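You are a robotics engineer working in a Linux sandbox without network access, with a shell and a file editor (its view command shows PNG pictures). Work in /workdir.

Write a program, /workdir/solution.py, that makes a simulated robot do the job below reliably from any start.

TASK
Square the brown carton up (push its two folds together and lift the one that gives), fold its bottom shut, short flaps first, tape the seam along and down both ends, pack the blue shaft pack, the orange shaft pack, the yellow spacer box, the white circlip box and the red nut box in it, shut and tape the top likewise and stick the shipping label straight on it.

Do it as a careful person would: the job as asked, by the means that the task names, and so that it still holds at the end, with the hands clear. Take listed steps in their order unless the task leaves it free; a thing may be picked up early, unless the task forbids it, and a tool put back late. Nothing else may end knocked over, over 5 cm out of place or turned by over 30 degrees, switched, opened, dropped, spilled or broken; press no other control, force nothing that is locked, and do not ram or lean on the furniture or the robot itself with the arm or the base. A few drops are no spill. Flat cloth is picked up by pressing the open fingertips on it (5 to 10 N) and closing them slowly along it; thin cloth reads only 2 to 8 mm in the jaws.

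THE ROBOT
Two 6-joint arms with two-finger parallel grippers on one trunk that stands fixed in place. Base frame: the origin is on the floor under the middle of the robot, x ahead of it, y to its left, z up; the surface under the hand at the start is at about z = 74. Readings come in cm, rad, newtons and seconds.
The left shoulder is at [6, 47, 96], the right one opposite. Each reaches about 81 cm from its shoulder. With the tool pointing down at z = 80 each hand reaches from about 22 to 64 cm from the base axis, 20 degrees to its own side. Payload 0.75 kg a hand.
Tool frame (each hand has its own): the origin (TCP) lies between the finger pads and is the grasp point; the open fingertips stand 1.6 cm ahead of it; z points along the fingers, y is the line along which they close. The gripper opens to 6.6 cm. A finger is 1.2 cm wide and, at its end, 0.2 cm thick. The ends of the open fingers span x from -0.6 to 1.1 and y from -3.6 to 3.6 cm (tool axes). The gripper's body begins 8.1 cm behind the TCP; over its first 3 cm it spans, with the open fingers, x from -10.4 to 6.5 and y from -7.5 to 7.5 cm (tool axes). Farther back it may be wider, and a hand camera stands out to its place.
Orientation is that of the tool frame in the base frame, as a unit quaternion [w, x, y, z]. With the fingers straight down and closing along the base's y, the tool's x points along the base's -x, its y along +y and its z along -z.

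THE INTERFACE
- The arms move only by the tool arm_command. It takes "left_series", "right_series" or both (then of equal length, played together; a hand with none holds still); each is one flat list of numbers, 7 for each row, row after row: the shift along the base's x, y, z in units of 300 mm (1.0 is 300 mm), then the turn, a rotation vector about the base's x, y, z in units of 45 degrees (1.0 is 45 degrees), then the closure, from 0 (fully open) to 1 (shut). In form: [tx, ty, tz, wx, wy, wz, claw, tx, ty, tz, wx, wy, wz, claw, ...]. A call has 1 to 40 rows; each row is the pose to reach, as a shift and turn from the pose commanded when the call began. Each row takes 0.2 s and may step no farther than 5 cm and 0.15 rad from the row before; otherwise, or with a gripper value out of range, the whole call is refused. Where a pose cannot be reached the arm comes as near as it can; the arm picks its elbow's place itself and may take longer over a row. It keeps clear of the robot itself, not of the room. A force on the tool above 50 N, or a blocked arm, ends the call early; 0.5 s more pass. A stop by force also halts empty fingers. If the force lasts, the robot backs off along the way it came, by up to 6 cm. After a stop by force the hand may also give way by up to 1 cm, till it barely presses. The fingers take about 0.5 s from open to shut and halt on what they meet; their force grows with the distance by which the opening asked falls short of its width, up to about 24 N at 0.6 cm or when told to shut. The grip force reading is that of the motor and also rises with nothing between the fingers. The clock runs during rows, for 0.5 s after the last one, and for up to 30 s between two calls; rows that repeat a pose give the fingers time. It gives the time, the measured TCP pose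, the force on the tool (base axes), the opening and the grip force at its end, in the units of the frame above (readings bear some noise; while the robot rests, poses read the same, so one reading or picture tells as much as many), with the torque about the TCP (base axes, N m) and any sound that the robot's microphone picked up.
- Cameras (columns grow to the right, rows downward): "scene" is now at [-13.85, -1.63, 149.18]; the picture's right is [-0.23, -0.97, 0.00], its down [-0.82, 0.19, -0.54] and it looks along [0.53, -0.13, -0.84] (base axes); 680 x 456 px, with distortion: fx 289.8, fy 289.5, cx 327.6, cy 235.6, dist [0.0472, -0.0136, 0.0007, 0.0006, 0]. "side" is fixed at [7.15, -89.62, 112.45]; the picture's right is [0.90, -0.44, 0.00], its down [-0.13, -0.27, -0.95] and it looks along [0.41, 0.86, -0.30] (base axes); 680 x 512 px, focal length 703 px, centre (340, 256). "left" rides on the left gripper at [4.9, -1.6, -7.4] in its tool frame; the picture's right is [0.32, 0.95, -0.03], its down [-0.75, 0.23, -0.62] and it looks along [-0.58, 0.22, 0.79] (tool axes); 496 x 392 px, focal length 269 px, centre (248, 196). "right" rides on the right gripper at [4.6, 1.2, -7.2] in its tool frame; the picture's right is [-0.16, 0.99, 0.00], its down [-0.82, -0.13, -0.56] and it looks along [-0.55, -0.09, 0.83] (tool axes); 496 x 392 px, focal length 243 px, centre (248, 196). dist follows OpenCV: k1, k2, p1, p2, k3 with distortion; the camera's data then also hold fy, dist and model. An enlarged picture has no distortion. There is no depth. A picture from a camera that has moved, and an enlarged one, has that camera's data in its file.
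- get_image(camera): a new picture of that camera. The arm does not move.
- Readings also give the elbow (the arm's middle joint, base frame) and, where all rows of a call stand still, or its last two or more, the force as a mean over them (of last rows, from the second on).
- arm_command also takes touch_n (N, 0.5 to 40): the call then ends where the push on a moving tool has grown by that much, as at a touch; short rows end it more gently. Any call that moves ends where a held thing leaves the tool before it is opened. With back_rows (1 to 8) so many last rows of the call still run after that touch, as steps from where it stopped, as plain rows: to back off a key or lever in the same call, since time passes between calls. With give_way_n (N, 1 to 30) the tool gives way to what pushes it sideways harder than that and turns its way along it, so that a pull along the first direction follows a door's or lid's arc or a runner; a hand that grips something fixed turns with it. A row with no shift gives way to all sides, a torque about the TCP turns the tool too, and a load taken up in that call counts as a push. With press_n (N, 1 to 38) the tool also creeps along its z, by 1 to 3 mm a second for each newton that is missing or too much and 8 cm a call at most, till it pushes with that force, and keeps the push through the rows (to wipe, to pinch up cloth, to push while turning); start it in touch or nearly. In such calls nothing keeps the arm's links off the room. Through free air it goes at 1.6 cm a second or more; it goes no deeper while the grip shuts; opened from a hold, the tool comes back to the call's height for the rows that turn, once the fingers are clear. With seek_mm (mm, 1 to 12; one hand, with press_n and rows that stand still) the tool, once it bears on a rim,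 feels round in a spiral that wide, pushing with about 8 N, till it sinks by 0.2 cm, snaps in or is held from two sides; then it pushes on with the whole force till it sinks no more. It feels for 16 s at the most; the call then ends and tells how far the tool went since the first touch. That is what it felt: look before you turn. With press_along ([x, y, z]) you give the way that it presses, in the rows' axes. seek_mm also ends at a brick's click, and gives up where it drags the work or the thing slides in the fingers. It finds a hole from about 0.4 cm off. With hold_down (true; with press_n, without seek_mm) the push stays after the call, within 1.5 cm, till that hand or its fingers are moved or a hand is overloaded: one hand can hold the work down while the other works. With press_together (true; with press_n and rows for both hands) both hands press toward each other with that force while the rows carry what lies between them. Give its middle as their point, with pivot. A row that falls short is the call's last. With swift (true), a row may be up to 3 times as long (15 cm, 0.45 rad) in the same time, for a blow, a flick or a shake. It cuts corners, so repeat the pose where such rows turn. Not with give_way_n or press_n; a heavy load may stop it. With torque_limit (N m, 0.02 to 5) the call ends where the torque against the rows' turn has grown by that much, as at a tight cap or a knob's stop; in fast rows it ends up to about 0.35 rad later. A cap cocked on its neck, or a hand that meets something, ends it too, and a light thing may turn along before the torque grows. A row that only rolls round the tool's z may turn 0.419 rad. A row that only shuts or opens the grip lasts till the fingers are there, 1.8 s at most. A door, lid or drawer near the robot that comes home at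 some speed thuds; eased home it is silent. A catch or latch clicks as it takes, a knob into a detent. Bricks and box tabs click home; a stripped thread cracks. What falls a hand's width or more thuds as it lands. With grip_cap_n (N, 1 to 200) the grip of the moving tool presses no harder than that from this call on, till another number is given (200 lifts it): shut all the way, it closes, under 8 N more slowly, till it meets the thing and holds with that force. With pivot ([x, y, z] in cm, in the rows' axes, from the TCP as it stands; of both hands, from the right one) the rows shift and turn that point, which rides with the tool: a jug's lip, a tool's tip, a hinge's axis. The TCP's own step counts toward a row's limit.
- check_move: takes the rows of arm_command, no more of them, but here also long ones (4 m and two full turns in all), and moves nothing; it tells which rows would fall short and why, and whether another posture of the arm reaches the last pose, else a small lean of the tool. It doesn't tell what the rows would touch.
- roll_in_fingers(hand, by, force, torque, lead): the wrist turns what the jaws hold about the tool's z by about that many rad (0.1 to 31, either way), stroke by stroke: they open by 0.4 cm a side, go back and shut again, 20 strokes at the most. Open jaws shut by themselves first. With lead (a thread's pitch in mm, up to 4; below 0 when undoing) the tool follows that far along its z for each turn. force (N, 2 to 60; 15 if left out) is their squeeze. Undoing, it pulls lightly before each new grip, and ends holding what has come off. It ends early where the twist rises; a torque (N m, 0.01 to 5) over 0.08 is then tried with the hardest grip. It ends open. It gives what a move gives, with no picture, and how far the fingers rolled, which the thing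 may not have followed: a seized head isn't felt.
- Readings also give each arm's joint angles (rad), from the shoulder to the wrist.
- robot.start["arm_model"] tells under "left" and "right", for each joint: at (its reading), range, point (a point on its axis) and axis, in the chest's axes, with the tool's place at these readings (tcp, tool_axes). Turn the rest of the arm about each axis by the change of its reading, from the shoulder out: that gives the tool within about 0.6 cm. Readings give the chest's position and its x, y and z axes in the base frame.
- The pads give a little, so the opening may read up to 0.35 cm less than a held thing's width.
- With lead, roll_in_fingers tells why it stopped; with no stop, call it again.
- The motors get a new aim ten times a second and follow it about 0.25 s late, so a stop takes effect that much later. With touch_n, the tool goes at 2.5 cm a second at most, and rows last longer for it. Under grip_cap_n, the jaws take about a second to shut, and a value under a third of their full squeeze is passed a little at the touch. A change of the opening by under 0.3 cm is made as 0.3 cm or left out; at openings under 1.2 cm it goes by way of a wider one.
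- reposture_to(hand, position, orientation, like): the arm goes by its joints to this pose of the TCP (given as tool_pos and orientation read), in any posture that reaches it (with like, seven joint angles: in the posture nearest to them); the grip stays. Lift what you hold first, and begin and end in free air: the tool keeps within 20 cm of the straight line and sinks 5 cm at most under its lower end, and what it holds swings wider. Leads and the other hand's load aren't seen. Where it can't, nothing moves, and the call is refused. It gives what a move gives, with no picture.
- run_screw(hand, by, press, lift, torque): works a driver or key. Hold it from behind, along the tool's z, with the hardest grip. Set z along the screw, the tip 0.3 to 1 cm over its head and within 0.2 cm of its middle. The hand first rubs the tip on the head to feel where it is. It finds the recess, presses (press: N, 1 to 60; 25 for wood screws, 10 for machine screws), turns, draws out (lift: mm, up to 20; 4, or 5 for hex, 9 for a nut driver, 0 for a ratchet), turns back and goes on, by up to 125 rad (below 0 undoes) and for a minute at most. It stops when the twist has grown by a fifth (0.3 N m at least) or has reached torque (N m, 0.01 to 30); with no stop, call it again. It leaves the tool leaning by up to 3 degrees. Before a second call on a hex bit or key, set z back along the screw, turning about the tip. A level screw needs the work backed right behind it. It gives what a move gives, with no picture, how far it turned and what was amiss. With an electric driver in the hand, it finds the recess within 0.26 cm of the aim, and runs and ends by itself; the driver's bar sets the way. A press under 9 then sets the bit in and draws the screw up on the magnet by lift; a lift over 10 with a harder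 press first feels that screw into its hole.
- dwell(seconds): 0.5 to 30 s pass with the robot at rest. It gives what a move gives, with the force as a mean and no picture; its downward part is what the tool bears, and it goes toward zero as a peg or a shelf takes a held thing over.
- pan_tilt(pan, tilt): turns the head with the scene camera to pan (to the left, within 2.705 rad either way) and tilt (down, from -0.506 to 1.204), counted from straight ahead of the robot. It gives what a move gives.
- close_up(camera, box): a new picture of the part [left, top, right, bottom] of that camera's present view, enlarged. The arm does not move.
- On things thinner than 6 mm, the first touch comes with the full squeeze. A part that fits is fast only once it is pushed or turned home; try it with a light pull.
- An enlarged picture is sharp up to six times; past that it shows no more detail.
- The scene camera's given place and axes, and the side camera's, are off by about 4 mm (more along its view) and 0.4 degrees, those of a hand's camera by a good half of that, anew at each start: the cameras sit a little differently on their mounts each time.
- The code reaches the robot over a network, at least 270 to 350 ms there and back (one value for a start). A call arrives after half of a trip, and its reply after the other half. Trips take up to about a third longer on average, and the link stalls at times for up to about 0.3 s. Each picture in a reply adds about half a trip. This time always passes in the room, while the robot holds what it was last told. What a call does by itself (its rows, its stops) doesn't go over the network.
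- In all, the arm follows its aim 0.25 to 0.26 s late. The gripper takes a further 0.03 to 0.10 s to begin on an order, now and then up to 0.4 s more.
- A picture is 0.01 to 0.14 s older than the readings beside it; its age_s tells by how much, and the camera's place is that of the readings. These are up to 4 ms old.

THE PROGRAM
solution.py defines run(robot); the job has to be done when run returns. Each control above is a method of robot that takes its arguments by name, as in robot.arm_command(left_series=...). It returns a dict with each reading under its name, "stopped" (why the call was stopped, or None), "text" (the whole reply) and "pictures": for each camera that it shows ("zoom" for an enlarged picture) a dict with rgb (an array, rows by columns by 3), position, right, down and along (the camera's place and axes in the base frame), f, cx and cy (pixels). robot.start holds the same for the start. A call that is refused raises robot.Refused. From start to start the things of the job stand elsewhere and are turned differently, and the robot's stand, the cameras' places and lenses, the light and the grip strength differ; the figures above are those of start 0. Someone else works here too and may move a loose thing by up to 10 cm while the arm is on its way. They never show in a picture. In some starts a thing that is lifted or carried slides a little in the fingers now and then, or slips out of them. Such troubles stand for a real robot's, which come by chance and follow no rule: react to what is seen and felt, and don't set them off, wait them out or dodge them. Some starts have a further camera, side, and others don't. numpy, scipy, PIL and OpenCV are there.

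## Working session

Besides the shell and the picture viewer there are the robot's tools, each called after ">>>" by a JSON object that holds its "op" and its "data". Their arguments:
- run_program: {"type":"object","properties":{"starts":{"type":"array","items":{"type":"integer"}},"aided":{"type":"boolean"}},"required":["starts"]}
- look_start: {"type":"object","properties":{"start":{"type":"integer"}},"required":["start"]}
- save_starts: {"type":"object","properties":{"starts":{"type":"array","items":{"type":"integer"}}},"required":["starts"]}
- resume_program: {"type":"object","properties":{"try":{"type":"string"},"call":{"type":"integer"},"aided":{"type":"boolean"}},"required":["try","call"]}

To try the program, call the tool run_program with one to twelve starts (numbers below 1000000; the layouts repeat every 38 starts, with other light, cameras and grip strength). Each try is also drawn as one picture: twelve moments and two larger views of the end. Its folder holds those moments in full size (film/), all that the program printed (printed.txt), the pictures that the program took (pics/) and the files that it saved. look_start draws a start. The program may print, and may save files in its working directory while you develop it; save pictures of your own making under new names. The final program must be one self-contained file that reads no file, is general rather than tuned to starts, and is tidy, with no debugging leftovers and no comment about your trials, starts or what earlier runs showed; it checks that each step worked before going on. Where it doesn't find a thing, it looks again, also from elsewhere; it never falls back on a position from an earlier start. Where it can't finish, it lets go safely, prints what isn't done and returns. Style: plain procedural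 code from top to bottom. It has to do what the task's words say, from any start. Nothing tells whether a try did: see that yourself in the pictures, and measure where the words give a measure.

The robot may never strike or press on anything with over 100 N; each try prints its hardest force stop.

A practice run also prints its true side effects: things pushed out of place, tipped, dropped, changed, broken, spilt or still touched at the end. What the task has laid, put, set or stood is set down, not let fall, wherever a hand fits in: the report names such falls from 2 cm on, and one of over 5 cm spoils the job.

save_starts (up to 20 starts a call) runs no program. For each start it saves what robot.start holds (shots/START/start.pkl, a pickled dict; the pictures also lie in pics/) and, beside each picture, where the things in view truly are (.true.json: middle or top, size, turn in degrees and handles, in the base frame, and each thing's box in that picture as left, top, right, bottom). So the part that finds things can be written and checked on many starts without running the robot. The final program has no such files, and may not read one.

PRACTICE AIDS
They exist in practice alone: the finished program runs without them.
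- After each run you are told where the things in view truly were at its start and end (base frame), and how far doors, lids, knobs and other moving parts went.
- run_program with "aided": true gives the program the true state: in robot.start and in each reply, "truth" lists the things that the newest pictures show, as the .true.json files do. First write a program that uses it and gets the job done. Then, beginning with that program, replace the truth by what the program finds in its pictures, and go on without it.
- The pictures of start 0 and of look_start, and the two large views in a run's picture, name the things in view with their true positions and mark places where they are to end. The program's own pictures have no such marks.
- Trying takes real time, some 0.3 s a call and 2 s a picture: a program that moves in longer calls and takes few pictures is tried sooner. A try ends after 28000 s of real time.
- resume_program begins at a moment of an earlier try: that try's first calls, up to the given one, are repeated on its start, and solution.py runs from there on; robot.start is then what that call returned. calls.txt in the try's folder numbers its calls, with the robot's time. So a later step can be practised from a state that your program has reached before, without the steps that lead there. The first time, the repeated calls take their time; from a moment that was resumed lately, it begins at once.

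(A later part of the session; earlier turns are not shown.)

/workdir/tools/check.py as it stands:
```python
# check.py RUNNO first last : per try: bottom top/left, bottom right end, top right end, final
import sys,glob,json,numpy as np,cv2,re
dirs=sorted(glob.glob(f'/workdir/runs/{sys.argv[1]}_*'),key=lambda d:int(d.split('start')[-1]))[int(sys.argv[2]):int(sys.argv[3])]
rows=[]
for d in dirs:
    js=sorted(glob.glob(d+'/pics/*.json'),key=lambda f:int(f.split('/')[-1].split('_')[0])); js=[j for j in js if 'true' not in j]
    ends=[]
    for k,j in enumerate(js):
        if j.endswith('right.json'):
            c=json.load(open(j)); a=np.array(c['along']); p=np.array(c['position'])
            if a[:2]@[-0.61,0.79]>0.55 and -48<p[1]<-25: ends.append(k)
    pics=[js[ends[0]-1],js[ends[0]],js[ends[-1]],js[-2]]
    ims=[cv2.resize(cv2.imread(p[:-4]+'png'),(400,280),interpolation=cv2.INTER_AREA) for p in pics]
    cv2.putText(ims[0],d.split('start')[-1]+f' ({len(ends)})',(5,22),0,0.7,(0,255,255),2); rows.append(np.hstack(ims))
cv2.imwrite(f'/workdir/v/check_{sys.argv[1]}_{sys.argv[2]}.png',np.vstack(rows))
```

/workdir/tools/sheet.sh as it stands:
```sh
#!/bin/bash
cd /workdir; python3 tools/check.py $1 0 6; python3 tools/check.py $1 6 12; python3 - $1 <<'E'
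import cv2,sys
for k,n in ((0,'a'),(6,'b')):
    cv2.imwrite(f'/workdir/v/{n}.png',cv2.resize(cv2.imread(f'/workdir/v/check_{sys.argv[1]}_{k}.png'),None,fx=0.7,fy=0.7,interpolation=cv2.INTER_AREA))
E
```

>>> {"op": "run_program", "data": {"starts": [170,177,178,172,180,201755,289338,422341,56773,440385,163749,952138], "aided": true}}

```text
start 170: the program ran to its end; ended at 1734 s after 714 calls; force stops 0; side effects: none; picture: runs/154_start170/film.png
truly, at the start (base frame, cm): brown carton middle [45.3, -2.2, 75.3], turned -93.0 degrees; blue shaft pack middle [66.9, 10.7, 76.3], turned 87.0 degrees; brown carton inside top [40.9, -1.9, 83.5], turned -93.0 degrees; orange shaft pack middle [68.2, -20.2, 76.3], turned -88.0 degrees; yellow spacer box middle [34.3, 21.1, 76.7], turned 40.0 degrees; white circlip box middle [42.2, 34.2, 76.7], turned -139.0 degrees; red nut box middle [51.0, 41.7, 76.7], turned -150.0 degrees; shipping label middle [54.0, 30.7, 82.4], turned -102.0 degrees; label feeder middle [56.6, 30.2, 78.7], turned -102.0 degrees; brown carton front bottom flap middle [36.2, -1.7, 75.3], turned to 0.0 degrees (shut 90.0, open 0.0); brown carton left bottom flap middle [36.9, 3.8, 76.0], turned to 0.0 degrees (shut 90.0, open 0.0); brown carton back bottom flap middle [35.3, -17.6, 76.2], turned to 0.0 degrees (shut 90.0, open 0.0); brown carton left wall middle [45.6, 3.3, 76.0], turned to 2.0 degrees (shut 90.0, open 0.0); brown carton back wall middle [44.4, -18.1, 76.2], turned to 178.0 degrees (shut 90.0, open 0.0); brown carton front top flap middle [54.4, -2.7, 75.3], turned to 0.0 degrees (shut 90.0, open 0.0); brown carton left top flap middle [54.3, 2.9, 76.0], turned to 0.0 degrees (shut 90.0, open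 0.0)
truly, at the end (base frame, cm): brown carton middle [45.3, -11.7, 80.4], turned -52.0 degrees; blue shaft pack middle [36.5, -18.2, 77.2], turned 128.0 degrees; brown carton inside top [38.9, -16.7, 75.9], turned -52.0 degrees; orange shaft pack middle [41.0, -15.1, 77.2], turned -52.0 degrees; yellow spacer box middle [44.3, -23.2, 80.4], turned 127.0 degrees; white circlip box middle [33.9, -9.8, 80.4], turned 128.0 degrees; red nut box middle [38.9, -16.8, 80.4], turned -53.0 degrees; shipping label middle [42.3, -14.3, 85.6], turned -141.0 degrees
truly, parts that move: brown carton front bottom flap turns from 90 (shut) to 0 (open) degrees: 0 at the start, 0 to 90.3 on the way, 90 at the end; brown carton left bottom flap turns from 90 (shut) to 0 (open) degrees: 0 at the start, -14.2 to 101.8 on the way, 89.7 at the end; brown carton back bottom flap turns from 90 (shut) to 0 (open) degrees: 0 at the start, -0.1 to 90.3 on the way, 90 at the end; brown carton left wall turns from 90 (shut) to 0 (open) degrees: 2 at the start, 2 to 99.9 on the way, 90.3 at the end; brown carton back wall turns from 90 (shut) to 0 (open) degrees: 178 at the start, 45 to 178 on the way, 89.7 at the end; brown carton front top flap turns from 90 (shut) to 0 (open) degrees: 0 at the start, -9.7 to 90.3 on the way, 90.2 at the end; brown carton left top flap turns from 90 (shut) to 0 (open) degrees: 0 at the start, -14.8 to 101.9 on the way, 89.9 at the end; brown carton back top flap turns from 90 (shut) to 0 (open) degrees: 0 at the start, -9.5 to 90.3 on the way, 90.1 at the end
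Trouble in packing the blue shaft pack: the white circlip box was moved.

start 177: the program ran to its end; ended at 1861 s after 742 calls; force stops 0; side effects: none; picture: runs/154_start177/film.png
truly, at the start (base frame, cm): brown carton middle [41.4, -7.2, 75.1], turned -65.0 degrees; blue shaft pack middle [70.2, -19.2, 76.2], turned 103.0 degrees; brown carton inside top [37.4, -9.1, 83.3], turned -65.0 degrees; orange shaft pack middle [64.6, 9.0, 76.2], turned 129.0 degrees; yellow spacer box middle [33.1, 22.7, 76.8], turned -73.0 degrees; white circlip box middle [47.1, 17.5, 76.8], turned -128.0 degrees; red nut box middle [45.2, 27.7, 76.8], turned -94.0 degrees; shipping label middle [58.1, 30.2, 82.3], turned -57.0 degrees; brown carton left bottom flap middle [31.2, -5.9, 75.8], turned to 0.0 degrees (shut 90.0, open 0.0); brown carton front bottom flap middle [33.1, -11.0, 75.1], turned to 0.0 degrees (shut 90.0, open 0.0); brown carton left wall middle [39.1, -2.2, 75.8], turned to 2.0 degrees (shut 90.0, open 0.0); brown carton left top flap middle [47.0, 1.5, 75.8], turned to 0.0 degrees (shut 90.0, open 0.0); brown carton back bottom flap middle [39.9, -25.5, 76.1], turned to 0.0 degrees (shut 90.0, open 0.0); brown carton front top flap middle [49.7, -3.3, 75.1], turned to 0.0 degrees (shut 90.0, open 0.0); brown carton back wall middle [48.2, -21.7, 76.1], turned to 178.0 degrees (shut 90.0, open 0.0); brown carton right bottom flap middle [42.5, -30.4, 75.4], turned to -0.0 degrees (shut 90.0, open 0.0)
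truly, at the end (base frame, cm): brown carton middle [44.8, -11.9, 80.2], turned -52.0 degrees; blue shaft pack middle [35.9, -18.4, 77.1], turned 131.0 degrees; brown carton inside top [38.4, -16.9, 75.7], turned -52.0 degrees; orange shaft pack middle [40.0, -15.0, 77.1], turned 126.0 degrees; yellow spacer box middle [43.9, -23.3, 80.5], turned -52.0 degrees; white circlip box middle [33.0, -10.1, 80.5], turned 128.0 degrees; red nut box middle [38.4, -16.8, 80.5], turned 129.0 degrees; shipping label middle [41.2, -14.4, 85.5], turned -141.0 degrees
truly, parts that move: brown carton left bottom flap turns from 90 (shut) to 0 (open) degrees: 0 at the start, -15.2 to 102 on the way, 89.7 at the end; brown carton front bottom flap turns from 90 (shut) to 0 (open) degrees: 0 at the start, -0.6 to 90.3 on the way, 90 at the end; brown carton left wall turns from 90 (shut) to 0 (open) degrees: 2 at the start, 2 to 98.9 on the way, 91.9 at the end; brown carton left top flap turns from 90 (shut) to 0 (open) degrees: 0 at the start, -15 to 102.9 on the way, 89.9 at the end; brown carton back bottom flap turns from 90 (shut) to 0 (open) degrees: 0 at the start, -1.1 to 90.3 on the way, 90 at the end; brown carton front top flap turns from 90 (shut) to 0 (open) degrees: 0 at the start, -8.5 to 90.3 on the way, 90.2 at the end; brown carton back wall turns from 90 (shut) to 0 (open) degrees: 178 at the start, 45 to 178 on the way, 88.1 at the end; brown carton right bottom flap turns from 90 (shut) to 0 (open) degrees: -0 at the start, -11.2 to 108.8 on the way, 89.7 at the end
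Trouble in packing the white circlip box: the white circlip box was moved.

start 178: the program ran to its end; ended at 1855 s after 742 calls; force stops 0; side effects: none; picture: runs/154_start178/film.png
truly, at the start (base frame, cm): brown carton middle [39.4, -7.4, 74.7], turned -94.0 degrees; blue shaft pack middle [66.0, -14.9, 75.8], turned 107.0 degrees; brown carton inside top [35.0, -7.1, 82.9], turned -94.0 degrees; orange shaft pack middle [66.0, 17.5, 75.8], turned 0.0 degrees; yellow spacer box middle [42.8, 18.3, 76.4], turned -54.0 degrees; white circlip box middle [48.0, 26.4, 76.4], turned 93.0 degrees; red nut box middle [32.9, 30.2, 76.4], turned 121.0 degrees; shipping label middle [58.0, 26.8, 81.9], turned -82.0 degrees; brown carton front bottom flap middle [30.3, -6.8, 74.7], turned to 0.0 degrees (shut 90.0, open 0.0); brown carton left bottom flap middle [31.1, -1.3, 75.4], turned to 0.0 degrees (shut 90.0, open 0.0); brown carton left wall middle [39.8, -1.9, 75.4], turned to 2.0 degrees (shut 90.0, open 0.0); brown carton left top flap middle [48.5, -2.4, 75.4], turned to 0.0 degrees (shut 90.0, open 0.0); brown carton front top flap middle [48.5, -8.0, 74.7], turned to 0.0 degrees (shut 90.0, open 0.0); brown carton back bottom flap middle [29.3, -22.7, 75.7], turned to 0.0 degrees (shut 90.0, open 0.0); brown carton back wall middle [38.4, -23.3, 75.7], turned to 178.0 degrees (shut 90.0, open 0.0); brown carton back top flap middle [47.5, -23.9, 75.7], turned to 0.0 degrees (shut 90.0, open 0.0)
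truly, at the end (base frame, cm): brown carton middle [43.8, -11.2, 79.8], turned -52.0 degrees; blue shaft pack middle [35.0, -17.8, 76.7], turned 129.0 degrees; brown carton inside top [37.3, -16.2, 75.3], turned -52.0 degrees; orange shaft pack middle [39.2, -14.5, 76.7], turned -53.0 degrees; yellow spacer box middle [42.6, -23.0, 80.1], turned 128.0 degrees; white circlip box middle [32.1, -9.4, 80.1], turned 127.0 degrees; red nut box middle [37.1, -16.3, 80.1], turned -52.0 degrees; shipping label middle [40.3, -13.7, 85.0], turned -142.0 degrees
truly, parts that move: brown carton front bottom flap turns from 90 (shut) to 0 (open) degrees: 0 at the start, 0 to 90.3 on the way, 90 at the end; brown carton left bottom flap turns from 90 (shut) to 0 (open) degrees: 0 at the start, -16.2 to 103 on the way, 89.7 at the end; brown carton left wall turns from 90 (shut) to 0 (open) degrees: 2 at the start, 2 to 99 on the way, 91.8 at the end; brown carton left top flap turns from 90 (shut) to 0 (open) degrees: 0 at the start, -14.7 to 103 on the way, 89.9 at the end; brown carton front top flap turns from 90 (shut) to 0 (open) degrees: 0 at the start, -9.4 to 90.3 on the way, 90.2 at the end; brown carton back bottom flap turns from 90 (shut) to 0 (open) degrees: 0 at the start, -0.1 to 90.3 on the way, 90 at the end; brown carton back wall turns from 90 (shut) to 0 (open) degrees: 178 at the start, 45 to 178 on the way, 88.2 at the end; brown carton back top flap turns from 90 (shut) to 0 (open) degrees: 0 at the start, -9.2 to 90.3 on the way, 90.1 at the end

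start 172: the program ran to its end; ended at 1861 s after 754 calls; force stops 0; side effects: none; picture: runs/154_start172/film.png
truly, at the start (base frame, cm): brown carton middle [44.3, -0.7, 74.1], turned -92.0 degrees; blue shaft pack middle [64.3, -24.6, 75.1], turned -84.0 degrees; brown carton inside top [39.8, -0.5, 82.2], turned -92.0 degrees; orange shaft pack middle [63.7, 7.4, 75.1], turned -90.0 degrees; yellow spacer box middle [42.9, 37.6, 75.4], turned 138.0 degrees; white circlip box middle [30.3, 18.5, 75.4], turned 103.0 degrees; red nut box middle [43.8, 28.4, 75.4], turned 12.0 degrees; shipping label middle [54.1, 31.2, 81.2], turned -89.0 degrees; brown carton back bottom flap middle [34.6, -16.3, 75.0], turned to 0.0 degrees (shut 90.0, open 0.0); brown carton front bottom flap middle [35.2, -0.3, 74.1], turned to 0.0 degrees (shut 90.0, open 0.0); brown carton back wall middle [43.7, -16.6, 75.0], turned to 178.0 degrees (shut 90.0, open 0.0); brown carton right bottom flap middle [34.7, -21.8, 74.3], turned to -0.0 degrees (shut 90.0, open 0.0); brown carton left bottom flap middle [35.8, 5.2, 74.7], turned to 0.0 degrees (shut 90.0, open 0.0); label feeder middle [56.7, 31.2, 77.4], turned -89.0 degrees; brown carton right wall middle [43.5, -22.2, 74.3], turned to 2.0 degrees (shut 90.0, open 0.0); brown carton left wall middle [44.5, 4.8, 74.7], turned to 2.0 degrees (shut 90.0, open 0.0)
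truly, at the end (base frame, cm): brown carton middle [45.0, -12.9, 79.1], turned -52.0 degrees; blue shaft pack middle [35.9, -19.6, 76.0], turned 128.0 degrees; brown carton inside top [38.6, -17.9, 74.7], turned -52.0 degrees; orange shaft pack middle [40.2, -16.4, 76.0], turned -51.0 degrees; yellow spacer box middle [33.3, -11.1, 79.2], turned 127.0 degrees; white circlip box middle [43.8, -24.7, 79.2], turned 128.0 degrees; red nut box middle [38.7, -17.8, 79.2], turned -53.0 degrees; shipping label middle [41.5, -15.3, 84.4], turned -142.0 degrees
truly, parts that move: brown carton back bottom flap turns from 90 (shut) to 0 (open) degrees: 0 at the start, -1.7 to 90.3 on the way, 90 at the end; brown carton front bottom flap turns from 90 (shut) to 0 (open) degrees: 0 at the start, -0.9 to 90.3 on the way, 90 at the end; brown carton back wall turns from 90 (shut) to 0 (open) degrees: 178 at the start, 45 to 178 on the way, 88.1 at the end; brown carton right bottom flap turns from 90 (shut) to 0 (open) degrees: -0 at the start, -10 to 113.5 on the way, 89.7 at the end; brown carton left bottom flap turns from 90 (shut) to 0 (open) degrees: 0 at the start, -15.2 to 105.3 on the way, 89.7 at the end; brown carton right wall turns from 90 (shut) to 0 (open) degrees: 2 at the start, 2 to 135 on the way, 91.9 at the end; brown carton left wall turns from 90 (shut) to 0 (open) degrees: 2 at the start, 2 to 99.2 on the way, 91.9 at the end; brown carton back top flap turns from 90 (shut) to 0 (open) degrees: 0 at the start, -10.3 to 90.3 on the way, 90.2 at the end

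start 180: the program ran to its end; ended at 1608 s after 671 calls; force stops 0; side effects: none; picture: runs/154_start180/film.png
truly, at the start (base frame, cm): brown carton middle [41.9, 2.9, 74.5], turned -89.0 degrees; blue shaft pack middle [59.0, 10.3, 75.5], turned 95.0 degrees; brown carton inside top [37.5, 2.8, 82.6], turned -89.0 degrees; orange shaft pack middle [62.3, -17.7, 75.5], turned -96.0 degrees; yellow spacer box middle [39.1, 34.8, 75.9], turned 21.0 degrees; white circlip box middle [30.5, 29.1, 75.9], turned 78.0 degrees; red nut box middle [47.6, 24.7, 75.9], turned -15.0 degrees; shipping label middle [50.9, 36.1, 81.6], turned -89.0 degrees; brown carton back bottom flap middle [33.2, -13.3, 75.4], turned to 0.0 degrees (shut 90.0, open 0.0); brown carton back wall middle [42.3, -13.1, 75.4], turned to 178.0 degrees (shut 90.0, open 0.0); brown carton front bottom flap middle [32.8, 2.7, 74.5], turned to 0.0 degrees (shut 90.0, open 0.0); label feeder middle [53.5, 36.1, 77.8], turned -89.0 degrees; brown carton left bottom flap middle [33.1, 8.2, 75.1], turned to 0.0 degrees (shut 90.0, open 0.0); brown carton right bottom flap middle [33.7, -18.8, 74.7], turned to -0.0 degrees (shut 90.0, open 0.0); brown carton left wall middle [41.8, 8.4, 75.1], turned to 2.0 degrees (shut 90.0, open 0.0); brown carton right wall middle [42.4, -18.7, 74.7], turned to 2.0 degrees (shut 90.0, open 0.0)
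truly, at the end (base frame, cm): brown carton middle [44.1, -11.8, 79.5], turned -52.0 degrees; blue shaft pack middle [35.4, -18.3, 76.4], turned 128.0 degrees; brown carton inside top [37.6, -16.8, 75.1], turned -52.0 degrees; orange shaft pack middle [39.5, -15.3, 76.4], turned -49.0 degrees; yellow spacer box middle [42.7, -23.1, 79.6], turned -52.0 degrees; white circlip box middle [32.3, -10.1, 79.6], turned -51.0 degrees; red nut box middle [37.6, -16.8, 79.6], turned 129.0 degrees; shipping label middle [40.2, -14.2, 84.8], turned -141.0 degrees; red tape gun middle [45.9, -44.1, 77.0], turned -24.0 degrees
truly, parts that move: brown carton back bottom flap turns from 90 (shut) to 0 (open) degrees: 0 at the start, -0.8 to 90.3 on the way, 90 at the end; brown carton back wall turns from 90 (shut) to 0 (open) degrees: 178 at the start, 45 to 178 on the way, 88 at the end; brown carton front bottom flap turns from 90 (shut) to 0 (open) degrees: 0 at the start, -0.6 to 90.3 on the way, 90 at the end; brown carton left bottom flap turns from 90 (shut) to 0 (open) degrees: 0 at the start, -14.1 to 101.9 on the way, 89.7 at the end; brown carton right bottom flap turns from 90 (shut) to 0 (open) degrees: -0 at the start, -10.9 to 107.1 on the way, 89.7 at the end; brown carton left wall turns from 90 (shut) to 0 (open) degrees: 2 at the start, 2 to 100 on the way, 92 at the end; brown carton right wall turns from 90 (shut) to 0 (open) degrees: 2 at the start, 2 to 135 on the way, 92 at the end; brown carton back top flap turns from 90 (shut) to 0 (open) degrees: 0 at the start, -9.1 to 90.3 on the way, 90.1 at the end

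start 201755: the program ran to its end; ended at 1763 s after 716 calls; force stops 0; side effects: none; picture: runs/154_start201755/film.png
truly, at the start (base frame, cm): brown carton middle [41.9, -8.0, 73.9], turned -89.0 degrees; blue shaft pack middle [61.2, 15.3, 74.9], turned -100.0 degrees; brown carton inside top [37.4, -8.1, 82.1], turned -89.0 degrees; orange shaft pack middle [62.0, -18.4, 74.9], turned 91.0 degrees; yellow spacer box middle [29.4, 11.2, 75.6], turned 25.0 degrees; white circlip box middle [35.4, 31.5, 75.5], turned -34.0 degrees; red nut box middle [38.9, 17.2, 75.5], turned -65.0 degrees; shipping label middle [47.7, 28.5, 81.1], turned -88.0 degrees; brown carton front bottom flap middle [32.8, -8.2, 73.9], turned to 0.0 degrees (shut 90.0, open 0.0); brown carton left bottom flap middle [33.0, -2.7, 74.6], turned to 0.0 degrees (shut 90.0, open 0.0); label feeder middle [50.3, 28.6, 77.3], turned -88.0 degrees; brown carton back bottom flap middle [33.2, -24.2, 74.9], turned to 0.0 degrees (shut 90.0, open 0.0); brown carton left wall middle [41.8, -2.4, 74.6], turned to 2.0 degrees (shut 90.0, open 0.0); brown carton back wall middle [42.3, -23.9, 74.9], turned to 178.0 degrees (shut 90.0, open 0.0); brown carton right bottom flap middle [33.7, -29.7, 74.2], turned to -0.0 degrees (shut 90.0, open 0.0); brown carton left top flap middle [50.5, -2.2, 74.6], turned to 0.0 degrees (shut 90.0, open 0.0)
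truly, at the end (base frame, cm): brown carton middle [44.1, -12.8, 79.0], turned -52.0 degrees; blue shaft pack middle [35.3, -19.3, 75.9], turned -53.0 degrees; brown carton inside top [37.6, -17.8, 74.5], turned -52.0 degrees; orange shaft pack middle [39.5, -16.1, 75.9], turned 129.0 degrees; yellow spacer box middle [42.8, -24.7, 79.2], turned -53.0 degrees; white circlip box middle [32.3, -10.9, 79.2], turned -52.0 degrees; red nut box middle [37.6, -18.0, 79.2], turned 128.0 degrees; shipping label middle [40.4, -15.4, 84.2], turned -142.0 degrees
truly, parts that move: brown carton front bottom flap turns from 90 (shut) to 0 (open) degrees: 0 at the start, -1.5 to 90.3 on the way, 90 at the end; brown carton left bottom flap turns from 90 (shut) to 0 (open) degrees: 0 at the start, -14.5 to 105 on the way, 89.7 at the end; brown carton back bottom flap turns from 90 (shut) to 0 (open) degrees: 0 at the start, -1.5 to 90.3 on the way, 90 at the end; brown carton left wall turns from 90 (shut) to 0 (open) degrees: 2 at the start, 2 to 98.5 on the way, 92.1 at the end; brown carton back wall turns from 90 (shut) to 0 (open) degrees: 178 at the start, 45 to 178 on the way, 87.9 at the end; brown carton right bottom flap turns from 90 (shut) to 0 (open) degrees: -0 at the start, -10.3 to 109.6 on the way, 89.7 at the end; brown carton left top flap turns from 90 (shut) to 0 (open) degrees: 0 at the start, -14.9 to 105 on the way, 89.9 at the end; brown carton front top flap turns from 90 (shut) to 0 (open) degrees: 0 at the start, -9.6 to 90.3 on the way, 90.2 at the end
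Trouble in packing the red nut box: stopped in row 8 (left hand): the held thing left the tool; the commanded pose is now the measured one.

start 289338: the program ran to its end; ended at 1740 s after 708 calls; force stops 0; side effects: none; picture: runs/154_start289338/film.png
truly, at the start (base frame, cm): brown carton middle [35.9, -2.7, 74.3], turned -94.0 degrees; blue shaft pack middle [57.8, -25.1, 75.3], turned -98.0 degrees; brown carton inside top [31.5, -2.4, 82.5], turned -94.0 degrees; orange shaft pack middle [67.7, 14.0, 75.3], turned 170.0 degrees; yellow spacer box middle [52.2, 26.2, 75.8], turned 72.0 degrees; white circlip box middle [33.4, 34.5, 75.8], turned -105.0 degrees; red nut box middle [48.3, 16.9, 75.8], turned -128.0 degrees; shipping label middle [64.1, 26.7, 81.4], turned -105.0 degrees; brown carton left wall middle [36.3, 2.8, 75.0], turned to 2.0 degrees (shut 90.0, open 0.0); brown carton front bottom flap middle [26.8, -2.1, 74.3], turned to 0.0 degrees (shut 90.0, open 0.0); brown carton left bottom flap middle [27.5, 3.4, 75.0], turned to 0.0 degrees (shut 90.0, open 0.0); brown carton front top flap middle [45.0, -3.3, 74.3], turned to 0.0 degrees (shut 90.0, open 0.0); brown carton back wall middle [34.9, -18.6, 75.3], turned to 178.0 degrees (shut 90.0, open 0.0); brown carton left top flap middle [45.0, 2.3, 75.0], turned to 0.0 degrees (shut 90.0, open 0.0); brown carton back bottom flap middle [25.8, -18.1, 75.3], turned to 0.0 degrees (shut 90.0, open 0.0); brown carton back top flap middle [44.0, -19.2, 75.3], turned to 0.0 degrees (shut 90.0, open 0.0)
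truly, at the end (base frame, cm): brown carton middle [44.2, -12.2, 79.4], turned -53.0 degrees; blue shaft pack middle [39.8, -15.3, 76.3], turned 127.0 degrees; brown carton inside top [37.7, -17.1, 74.9], turned -53.0 degrees; orange shaft pack middle [35.3, -18.4, 76.3], turned 131.0 degrees; yellow spacer box middle [42.8, -23.8, 79.5], turned -53.0 degrees; white circlip box middle [32.5, -10.3, 79.5], turned -52.0 degrees; red nut box middle [37.6, -17.3, 79.5], turned -53.0 degrees; shipping label middle [40.6, -14.7, 84.6], turned -142.0 degrees; red tape gun middle [38.6, -47.9, 76.8], turned -13.0 degrees
truly, parts that move: brown carton left wall turns from 90 (shut) to 0 (open) degrees: 2 at the start, 2 to 100.2 on the way, 92 at the end; brown carton front bottom flap turns from 90 (shut) to 0 (open) degrees: 0 at the start, 0 to 90.3 on the way, 90 at the end; brown carton left bottom flap turns from 90 (shut) to 0 (open) degrees: 0 at the start, -14.4 to 101.4 on the way, 89.7 at the end; brown carton front top flap turns from 90 (shut) to 0 (open) degrees: 0 at the start, -9.5 to 90.3 on the way, 90.2 at the end; brown carton back wall turns from 90 (shut) to 0 (open) degrees: 178 at the start, 45 to 178 on the way, 88 at the end; brown carton left top flap turns from 90 (shut) to 0 (open) degrees: 0 at the start, -15.1 to 101.2 on the way, 89.9 at the end; brown carton back bottom flap turns from 90 (shut) to 0 (open) degrees: 0 at the start, 0 to 90.3 on the way, 90 at the end; brown carton back top flap turns from 90 (shut) to 0 (open) degrees: 0 at the start, -9.6 to 90.3 on the way, 90.1 at the end
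Trouble in packing the blue shaft pack: the blue shaft pack is too heavy at this reach.

start 422341: the program ran to its end; ended at 1598 s after 644 calls; force stops 0; side effects: none; picture: runs/154_start422341/film.png
truly, at the start (base frame, cm): brown carton middle [44.7, 4.1, 74.8], turned -97.0 degrees; blue shaft pack middle [65.1, 14.7, 75.8], turned -92.0 degrees; brown carton inside top [40.3, 4.7, 83.0], turned -97.0 degrees; orange shaft pack middle [65.3, -16.9, 75.8], turned -92.0 degrees; yellow spacer box middle [43.5, 27.1, 76.3], turned 31.0 degrees; white circlip box middle [44.1, 39.6, 76.3], turned 73.0 degrees; red nut box middle [53.8, 29.4, 76.3], turned 66.0 degrees; shipping label middle [64.6, 38.2, 81.9], turned -81.0 degrees; brown carton back bottom flap middle [33.5, -10.6, 75.7], turned to 0.0 degrees (shut 90.0, open 0.0); brown carton right bottom flap middle [33.2, -16.1, 75.1], turned to -0.0 degrees (shut 90.0, open 0.0); brown carton front bottom flap middle [35.6, 5.3, 74.8], turned to 0.0 degrees (shut 90.0, open 0.0); brown carton back wall middle [42.6, -11.8, 75.7], turned to 178.0 degrees (shut 90.0, open 0.0); brown carton left bottom flap middle [36.7, 10.7, 75.5], turned to 0.0 degrees (shut 90.0, open 0.0); brown carton right wall middle [41.9, -17.2, 75.1], turned to 2.0 degrees (shut 90.0, open 0.0); brown carton left wall middle [45.4, 9.6, 75.5], turned to 2.0 degrees (shut 90.0, open 0.0); brown carton back top flap middle [51.7, -12.9, 75.7], turned to 0.0 degrees (shut 90.0, open 0.0)
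truly, at the end (base frame, cm): brown carton middle [45.3, -12.2, 79.8], turned -53.0 degrees; blue shaft pack middle [40.9, -15.5, 76.7], turned -54.0 degrees; brown carton inside top [38.8, -17.2, 75.4], turned -53.0 degrees; orange shaft pack middle [36.8, -18.8, 76.7], turned -53.0 degrees; yellow spacer box middle [44.4, -24.2, 80.0], turned 128.0 degrees; white circlip box middle [33.9, -10.7, 80.0], turned 128.0 degrees; red nut box middle [38.9, -17.5, 80.0], turned -52.0 degrees; shipping label middle [41.9, -14.8, 85.1], turned -142.0 degrees
truly, parts that move: brown carton back bottom flap turns from 90 (shut) to 0 (open) degrees: 0 at the start, -1.5 to 90.3 on the way, 90 at the end; brown carton right bottom flap turns from 90 (shut) to 0 (open) degrees: -0 at the start, -12.8 to 108.3 on the way, 89.7 at the end; brown carton front bottom flap turns from 90 (shut) to 0 (open) degrees: 0 at the start, -1.1 to 90.3 on the way, 90 at the end; brown carton back wall turns from 90 (shut) to 0 (open) degrees: 178 at the start, 45 to 178 on the way, 90.2 at the end; brown carton left bottom flap turns from 90 (shut) to 0 (open) degrees: 0 at the start, -12.7 to 101.2 on the way, 89.7 at the end; brown carton right wall turns from 90 (shut) to 0 (open) degrees: 2 at the start, 2 to 135 on the way, 89.8 at the end; brown carton left wall turns from 90 (shut) to 0 (open) degrees: 2 at the start, 2 to 99.9 on the way, 89.8 at the end; brown carton back top flap turns from 90 (shut) to 0 (open) degrees: 0 at the start, -10 to 90.3 on the way, 90.2 at the end

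start 56773: the program ran to its end; ended at 1922 s after 745 calls; force stops 0; side effects: none; picture: runs/154_start56773/film.png
truly, at the start (base frame, cm): brown carton middle [45.8, -4.9, 74.0], turned -81.0 degrees; blue shaft pack middle [68.4, -23.3, 75.0], turned -75.0 degrees; brown carton inside top [41.4, -5.6, 82.2], turned -81.0 degrees; orange shaft pack middle [62.5, 7.2, 75.0], turned -80.0 degrees; yellow spacer box middle [38.8, 33.4, 75.5], turned -100.0 degrees; white circlip box middle [30.9, 21.8, 75.5], turned -109.0 degrees; red nut box middle [41.2, 18.1, 75.5], turned -128.0 degrees; shipping label middle [50.2, 29.2, 81.2], turned -81.0 degrees; brown carton front bottom flap middle [36.8, -6.3, 74.0], turned to 0.0 degrees (shut 90.0, open 0.0); brown carton left bottom flap middle [36.3, -0.8, 74.7], turned to 0.0 degrees (shut 90.0, open 0.0); brown carton back bottom flap middle [39.3, -22.1, 75.0], turned to 0.0 degrees (shut 90.0, open 0.0); brown carton left wall middle [44.9, 0.6, 74.7], turned to 2.0 degrees (shut 90.0, open 0.0); brown carton back wall middle [48.3, -20.7, 75.0], turned to 178.0 degrees (shut 90.0, open 0.0); brown carton right bottom flap middle [40.6, -27.5, 74.3], turned to -0.0 degrees (shut 90.0, open 0.0); brown carton right wall middle [49.2, -26.1, 74.3], turned to 2.0 degrees (shut 90.0, open 0.0); brown carton front top flap middle [54.8, -3.5, 74.0], turned to 0.0 degrees (shut 90.0, open 0.0)
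truly, at the end (base frame, cm): brown carton middle [44.9, -11.6, 79.1], turned -53.0 degrees; blue shaft pack middle [40.4, -14.7, 76.0], turned -54.0 degrees; brown carton inside top [38.4, -16.5, 74.6], turned -53.0 degrees; orange shaft pack middle [36.1, -17.8, 76.0], turned -53.0 degrees; yellow spacer box middle [33.3, -9.8, 79.2], turned -53.0 degrees; white circlip box middle [43.3, -23.5, 79.2], turned -53.0 degrees; red nut box middle [38.5, -16.3, 79.2], turned 128.0 degrees; shipping label middle [41.3, -13.9, 84.3], turned -142.0 degrees
truly, parts that move: brown carton front bottom flap turns from 90 (shut) to 0 (open) degrees: 0 at the start, 0 to 90.3 on the way, 90 at the end; brown carton left bottom flap turns from 90 (shut) to 0 (open) degrees: 0 at the start, -14.4 to 103 on the way, 89.7 at the end; brown carton back bottom flap turns from 90 (shut) to 0 (open) degrees: 0 at the start, 0 to 90.3 on the way, 90 at the end; brown carton left wall turns from 90 (shut) to 0 (open) degrees: 2 at the start, 2 to 97.6 on the way, 91.9 at the end; brown carton back wall turns from 90 (shut) to 0 (open) degrees: 178 at the start, 45 to 178 on the way, 88.1 at the end; brown carton right bottom flap turns from 90 (shut) to 0 (open) degrees: -0 at the start, -15.3 to 108.3 on the way, 89.7 at the end; brown carton right wall turns from 90 (shut) to 0 (open) degrees: 2 at the start, 2 to 135 on the way, 91.9 at the end; brown carton front top flap turns from 90 (shut) to 0 (open) degrees: 0 at the start, -10 to 90.3 on the way, 90.2 at the end

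start 440385: the program ran to its end; ended at 1584 s after 666 calls; force stops 0; side effects: none; picture: runs/154_start440385/film.png
truly, at the start (base frame, cm): brown carton middle [44.3, -4.4, 75.3], turned -93.0 degrees; blue shaft pack middle [66.6, -18.9, 76.3], turned 105.0 degrees; brown carton inside top [39.9, -4.1, 83.4], turned -93.0 degrees; orange shaft pack middle [64.2, 7.1, 76.3], turned 109.0 degrees; yellow spacer box middle [43.3, 18.3, 76.8], turned 49.0 degrees; white circlip box middle [54.3, 20.8, 76.8], turned -101.0 degrees; red nut box middle [32.0, 27.3, 76.8], turned -105.0 degrees; shipping label middle [67.1, 27.7, 82.4], turned -81.0 degrees; brown carton back bottom flap middle [34.4, -19.9, 76.2], turned to 0.0 degrees (shut 90.0, open 0.0); brown carton front bottom flap middle [35.2, -3.9, 75.3], turned to 0.0 degrees (shut 90.0, open 0.0); brown carton back wall middle [43.6, -20.3, 76.2], turned to 178.0 degrees (shut 90.0, open 0.0); brown carton right bottom flap middle [34.6, -25.4, 75.5], turned to -0.0 degrees (shut 90.0, open 0.0); brown carton left bottom flap middle [35.8, 1.6, 75.9], turned to 0.0 degrees (shut 90.0, open 0.0); brown carton right wall middle [43.3, -25.9, 75.5], turned to 2.0 degrees (shut 90.0, open 0.0); brown carton left wall middle [44.6, 1.1, 75.9], turned to 2.0 degrees (shut 90.0, open 0.0); brown carton back top flap middle [52.7, -20.8, 76.2], turned to 0.0 degrees (shut 90.0, open 0.0)
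truly, at the end (base frame, cm): brown carton middle [45.7, -12.2, 80.3], turned -53.0 degrees; blue shaft pack middle [41.6, -15.4, 77.2], turned 128.0 degrees; brown carton inside top [39.1, -17.1, 75.9], turned -53.0 degrees; orange shaft pack middle [37.2, -18.6, 77.2], turned 127.0 degrees; yellow spacer box middle [44.5, -24.0, 80.5], turned -53.0 degrees; white circlip box middle [34.3, -10.6, 80.5], turned 127.0 degrees; red nut box middle [39.4, -17.4, 80.5], turned -53.0 degrees; shipping label middle [42.1, -14.7, 85.6], turned -142.0 degrees
truly, parts that move: brown carton back bottom flap turns from 90 (shut) to 0 (open) degrees: 0 at the start, -1.4 to 90.3 on the way, 90 at the end; brown carton front bottom flap turns from 90 (shut) to 0 (open) degrees: 0 at the start, -1 to 90.3 on the way, 90 at the end; brown carton back wall turns from 90 (shut) to 0 (open) degrees: 178 at the start, 45 to 178 on the way, 90.4 at the end; brown carton right bottom flap turns from 90 (shut) to 0 (open) degrees: -0 at the start, -9.9 to 109.7 on the way, 89.7 at the end; brown carton left bottom flap turns from 90 (shut) to 0 (open) degrees: 0 at the start, -14.5 to 104 on the way, 89.7 at the end; brown carton right wall turns from 90 (shut) to 0 (open) degrees: 2 at the start, 2 to 135 on the way, 89.6 at the end; brown carton left wall turns from 90 (shut) to 0 (open) degrees: 2 at the start, 2 to 98.9 on the way, 89.6 at the end; brown carton back top flap turns from 90 (shut) to 0 (open) degrees: 0 at the start, -10.6 to 90.3 on the way, 90.1 at the end

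start 163749: the program ran to its end; ended at 1908 s after 799 calls; force stops 0; side effects: none; picture: runs/154_start163749/film.png
truly, at the start (base frame, cm): brown carton middle [42.6, -2.1, 75.2], turned -80.0 degrees; blue shaft pack middle [63.1, 11.5, 76.3], turned -101.0 degrees; brown carton inside top [38.2, -2.8, 83.4], turned -80.0 degrees; orange shaft pack middle [60.9, -18.2, 76.3], turned -83.0 degrees; yellow spacer box middle [34.7, 27.1, 76.8], turned -33.0 degrees; white circlip box middle [43.4, 21.6, 76.8], turned 72.0 degrees; red nut box middle [38.6, 35.6, 76.8], turned -74.0 degrees; shipping label middle [55.6, 32.4, 82.4], turned -58.0 degrees; brown carton front bottom flap middle [33.6, -3.6, 75.2], turned to 0.0 degrees (shut 90.0, open 0.0); brown carton left bottom flap middle [33.1, 1.9, 75.9], turned to 0.0 degrees (shut 90.0, open 0.0); brown carton back bottom flap middle [36.3, -19.4, 76.2], turned to 0.0 degrees (shut 90.0, open 0.0); brown carton left wall middle [41.7, 3.4, 75.9], turned to 2.0 degrees (shut 90.0, open 0.0); label feeder middle [57.8, 33.7, 78.6], turned -58.0 degrees; brown carton back wall middle [45.3, -17.8, 76.2], turned to 178.0 degrees (shut 90.0, open 0.0); brown carton left top flap middle [50.3, 4.8, 75.9], turned to 0.0 degrees (shut 90.0, open 0.0); brown carton right bottom flap middle [37.7, -24.7, 75.5], turned to -0.0 degrees (shut 90.0, open 0.0)
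truly, at the end (base frame, cm): brown carton middle [43.6, -12.0, 80.3], turned -53.0 degrees; blue shaft pack middle [34.7, -18.8, 77.3], turned 125.0 degrees; brown carton inside top [37.1, -16.9, 75.8], turned -53.0 degrees; orange shaft pack middle [39.1, -15.6, 77.2], turned 127.0 degrees; yellow spacer box middle [32.6, -10.4, 80.6], turned -54.0 degrees; white circlip box middle [42.6, -24.1, 80.6], turned -53.0 degrees; red nut box middle [37.6, -17.3, 80.6], turned -53.0 degrees; shipping label middle [40.3, -14.9, 85.6], turned -143.0 degrees; red tape gun middle [45.2, -45.0, 77.8], turned -23.0 degrees
truly, parts that move: brown carton front bottom flap turns from 90 (shut) to 0 (open) degrees: 0 at the start, 0 to 90.3 on the way, 90 at the end; brown carton left bottom flap turns from 90 (shut) to 0 (open) degrees: 0 at the start, -15.6 to 104.2 on the way, 89.7 at the end; brown carton back bottom flap turns from 90 (shut) to 0 (open) degrees: 0 at the start, -0.1 to 90.3 on the way, 90 at the end; brown carton left wall turns from 90 (shut) to 0 (open) degrees: 2 at the start, 2 to 99.3 on the way, 88.3 at the end; brown carton back wall turns from 90 (shut) to 0 (open) degrees: 178 at the start, 45 to 178 on the way, 91.7 at the end; brown carton left top flap turns from 90 (shut) to 0 (open) degrees: 0 at the start, -15 to 101.8 on the way, 90 at the end; brown carton right bottom flap turns from 90 (shut) to 0 (open) degrees: -0 at the start, -10.2 to 110.2 on the way, 89.7 at the end; brown carton right wall turns from 90 (shut) to 0 (open) degrees: 2 at the start, 2 to 135 on the way, 88.3 at the end
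Trouble in packing the blue shaft pack: the blue shaft pack was moved.

start 952138: the program ran to its end; ended at 1704 s after 709 calls; force stops 0; side effects: none; picture: runs/154_start952138/film.png
truly, at the start (base frame, cm): blue shaft pack middle [55.9, -40.1, 75.6], turned -108.0 degrees; brown carton inside top [38.3, -14.4, 82.7], turned -120.0 degrees; orange shaft pack middle [61.4, -14.3, 75.6], turned -104.0 degrees; yellow spacer box middle [37.3, 18.6, 76.0], turned -66.0 degrees; white circlip box middle [33.8, 9.3, 76.0], turned -10.0 degrees; red nut box middle [46.0, 9.0, 76.0], turned 86.0 degrees; shipping label middle [59.4, 18.9, 81.7], turned -102.0 degrees; brown carton left bottom flap middle [37.4, -7.5, 75.2], turned to 0.0 degrees (shut 90.0, open 0.0); brown carton back wall middle [34.1, -30.5, 75.5], turned to 178.0 degrees (shut 90.0, open 0.0); brown carton back top flap middle [42.0, -35.1, 75.5], turned to 0.0 degrees (shut 90.0, open 0.0); brown carton front top flap middle [50.0, -21.3, 74.5], turned to 0.0 degrees (shut 90.0, open 0.0); brown carton back bottom flap middle [26.2, -25.9, 75.5], turned to 0.0 degrees (shut 90.0, open 0.0); brown carton front bottom flap middle [34.2, -12.0, 74.5], turned to 0.0 degrees (shut 90.0, open 0.0); brown carton right wall middle [31.3, -35.2, 74.8], turned to 2.0 degrees (shut 90.0, open 0.0); brown carton left wall middle [44.9, -11.9, 75.2], turned to 2.0 degrees (shut 90.0, open 0.0); brown carton right top flap middle [38.9, -39.6, 74.8], turned to -0.0 degrees (shut 90.0, open 0.0)
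truly, at the end (base frame, cm): brown carton middle [43.7, -11.7, 79.6], turned -53.0 degrees; blue shaft pack middle [39.2, -15.3, 76.5], turned 126.0 degrees; brown carton inside top [37.1, -16.6, 75.1], turned -53.0 degrees; orange shaft pack middle [34.9, -18.2, 76.5], turned -54.0 degrees; yellow spacer box middle [32.0, -9.9, 79.8], turned 125.0 degrees; white circlip box middle [37.0, -16.8, 79.8], turned 125.0 degrees; red nut box middle [42.4, -23.9, 79.8], turned -54.0 degrees; shipping label middle [40.3, -14.2, 84.9], turned -142.0 degrees; red tape gun middle [37.2, -62.1, 77.1], turned -59.0 degrees
truly, parts that move: brown carton left bottom flap turns from 90 (shut) to 0 (open) degrees: 0 at the start, -13.9 to 101.7 on the way, 89.7 at the end; brown carton back wall turns from 90 (shut) to 0 (open) degrees: 178 at the start, 45 to 178 on the way, 89.6 at the end; brown carton back top flap turns from 90 (shut) to 0 (open) degrees: 0 at the start, -9.8 to 90.3 on the way, 90.1 at the end; brown carton front top flap turns from 90 (shut) to 0 (open) degrees: 0 at the start, -8.9 to 90.3 on the way, 90.2 at the end; brown carton back bottom flap turns from 90 (shut) to 0 (open) degrees: 0 at the start, 0 to 90.3 on the way, 90 at the end; brown carton front bottom flap turns from 90 (shut) to 0 (open) degrees: 0 at the start, 0 to 90.3 on the way, 90 at the end; brown carton right wall turns from 90 (shut) to 0 (open) degrees: 2 at the start, 2 to 135 on the way, 90.4 at the end; brown carton left wall turns from 90 (shut) to 0 (open) degrees: 2 at the start, 2 to 99.3 on the way, 90.4 at the end
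Trouble in making room: the white circlip box was moved.
```

```bash
cd /workdir && cp -r prog prog_154; grep -E 'RETRY|TROUBLE|heard: (thud|crack)|FLIPPED|REFUSED' runs/154_*/log.txt | sed 's/runs.154_start//; s/.log.txt//' | cut -c1-150; grep -h behind runs/154_*/log.txt | awk '{print $NF}' | sort -n | tail -5 | tr '\n' ' '; echo; for r in 151 154; do echo closed widths $r; grep -h ' closed ' runs/${r}_*/log.txt | awk '{print $NF}' | sort -n | tr '\n' ' '; echo; done; grep -h -A3 ' closed r' runs/154_*/log.txt | grep '  carton' | sed -E 's/.*\) (-?[0-9.]+) .*back[BT]:([0-9.]+).*front[BT]:([0-9.]+).*/\1 \2 \3;/' | tr '\n' ' '; tools/sheet.sh 154
```

```text
163749:456 TROUBLE the blue shaft pack was moved (pack:2706 bring_nearer:2629 draw_nearer:2437 come_around:1798 check_unmoved:1788)
170:227 RETRY finger caught
170:354 TROUBLE the white circlip box was moved (pack:2706 bring_nearer:2634 cleared_drawing_plan:2426 clear_boxes:2598 move_aside:2577 take:1881 reac
177:253 RETRY finger caught
177:535 TROUBLE the white circlip box was moved (pack:2705 put_in:2667 take:1881 reach_round:1850 come_around:1798 check_unmoved:1788)
201755:525 TROUBLE stopped in row 8 (left hand): the held thing left the tool; the commanded pose is now the measured one (pack:2705 put_in:2669 trave
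289338:376 TROUBLE the blue shaft pack is too heavy at this reach (pack:2705 put_in:2667 take:1885 lift:1878)
422341:222 RETRY finger caught
952138:146 TROUBLE the white circlip box was moved (make_room:2606 clear_boxes:2598 move_aside:2577 take:1881 reach_round:1850 come_around:1798 check_
952138:311 RETRY finger caught
952138:322 RETRY finger caught
2.77 2.84 2.93 2.95 3.06 
closed widths 151
2.0 2.05 2.06 2.06 2.06 2.06 2.09 2.09 2.11 2.12 2.12 2.14 2.15 2.15 2.17 2.17 2.17 2.24 2.24 2.27 2.28 2.29 2.29 2.29 2.29 2.3 2.3 2.3 2.3 2.31 2.33 2.34 2.35 2.35 2.37 2.39 2.41 2.41 2.42 2.43 2.44 2.44 2.45 2.54 
closed widths 154
2.05 2.09 2.13 2.16 2.26 2.26 2.26 2.26 2.28 2.28 2.28 2.31 2.32 2.32 2.32 2.34 2.34 2.34 2.34 2.34 2.35 2.36 2.37 2.37 2.37 2.38 2.38 2.39 2.39 2.39 2.39 2.4 2.4 2.4 2.4 2.4 2.41 2.42 2.44 2.45 2.48 2.48 2.48 2.51 2.52 2.55 2.67 2.7 
-50.00 68.3 71.1; -53.00 69.5 67.4; -55.00 3.8 69.6; -52.00 71.0 67.0; -54.00 71.1 71.8; -52.00 71.6 67.5; -53.00 67.0 69.2; -52.00 70.9 67.6; -54.00 64.1 67.8; -53.00 72.1 66.4; -55.00 70.1 68.7; -52.00 69.9 69.3; -55.00 71.6 71.4; -52.00 71.6 70.9; -54.00 66.6 68.3; -53.00 71.5 69.0; -52.00 70.9 70.0; -53.00 70.3 68.0; -52.00 71.4 73.3; -53.00 69.4 68.0; -51.00 67.2 67.4; -53.00 72.1 72.9; -55.00 68.4 70.5; -53.00 70.7 66.8; 
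```

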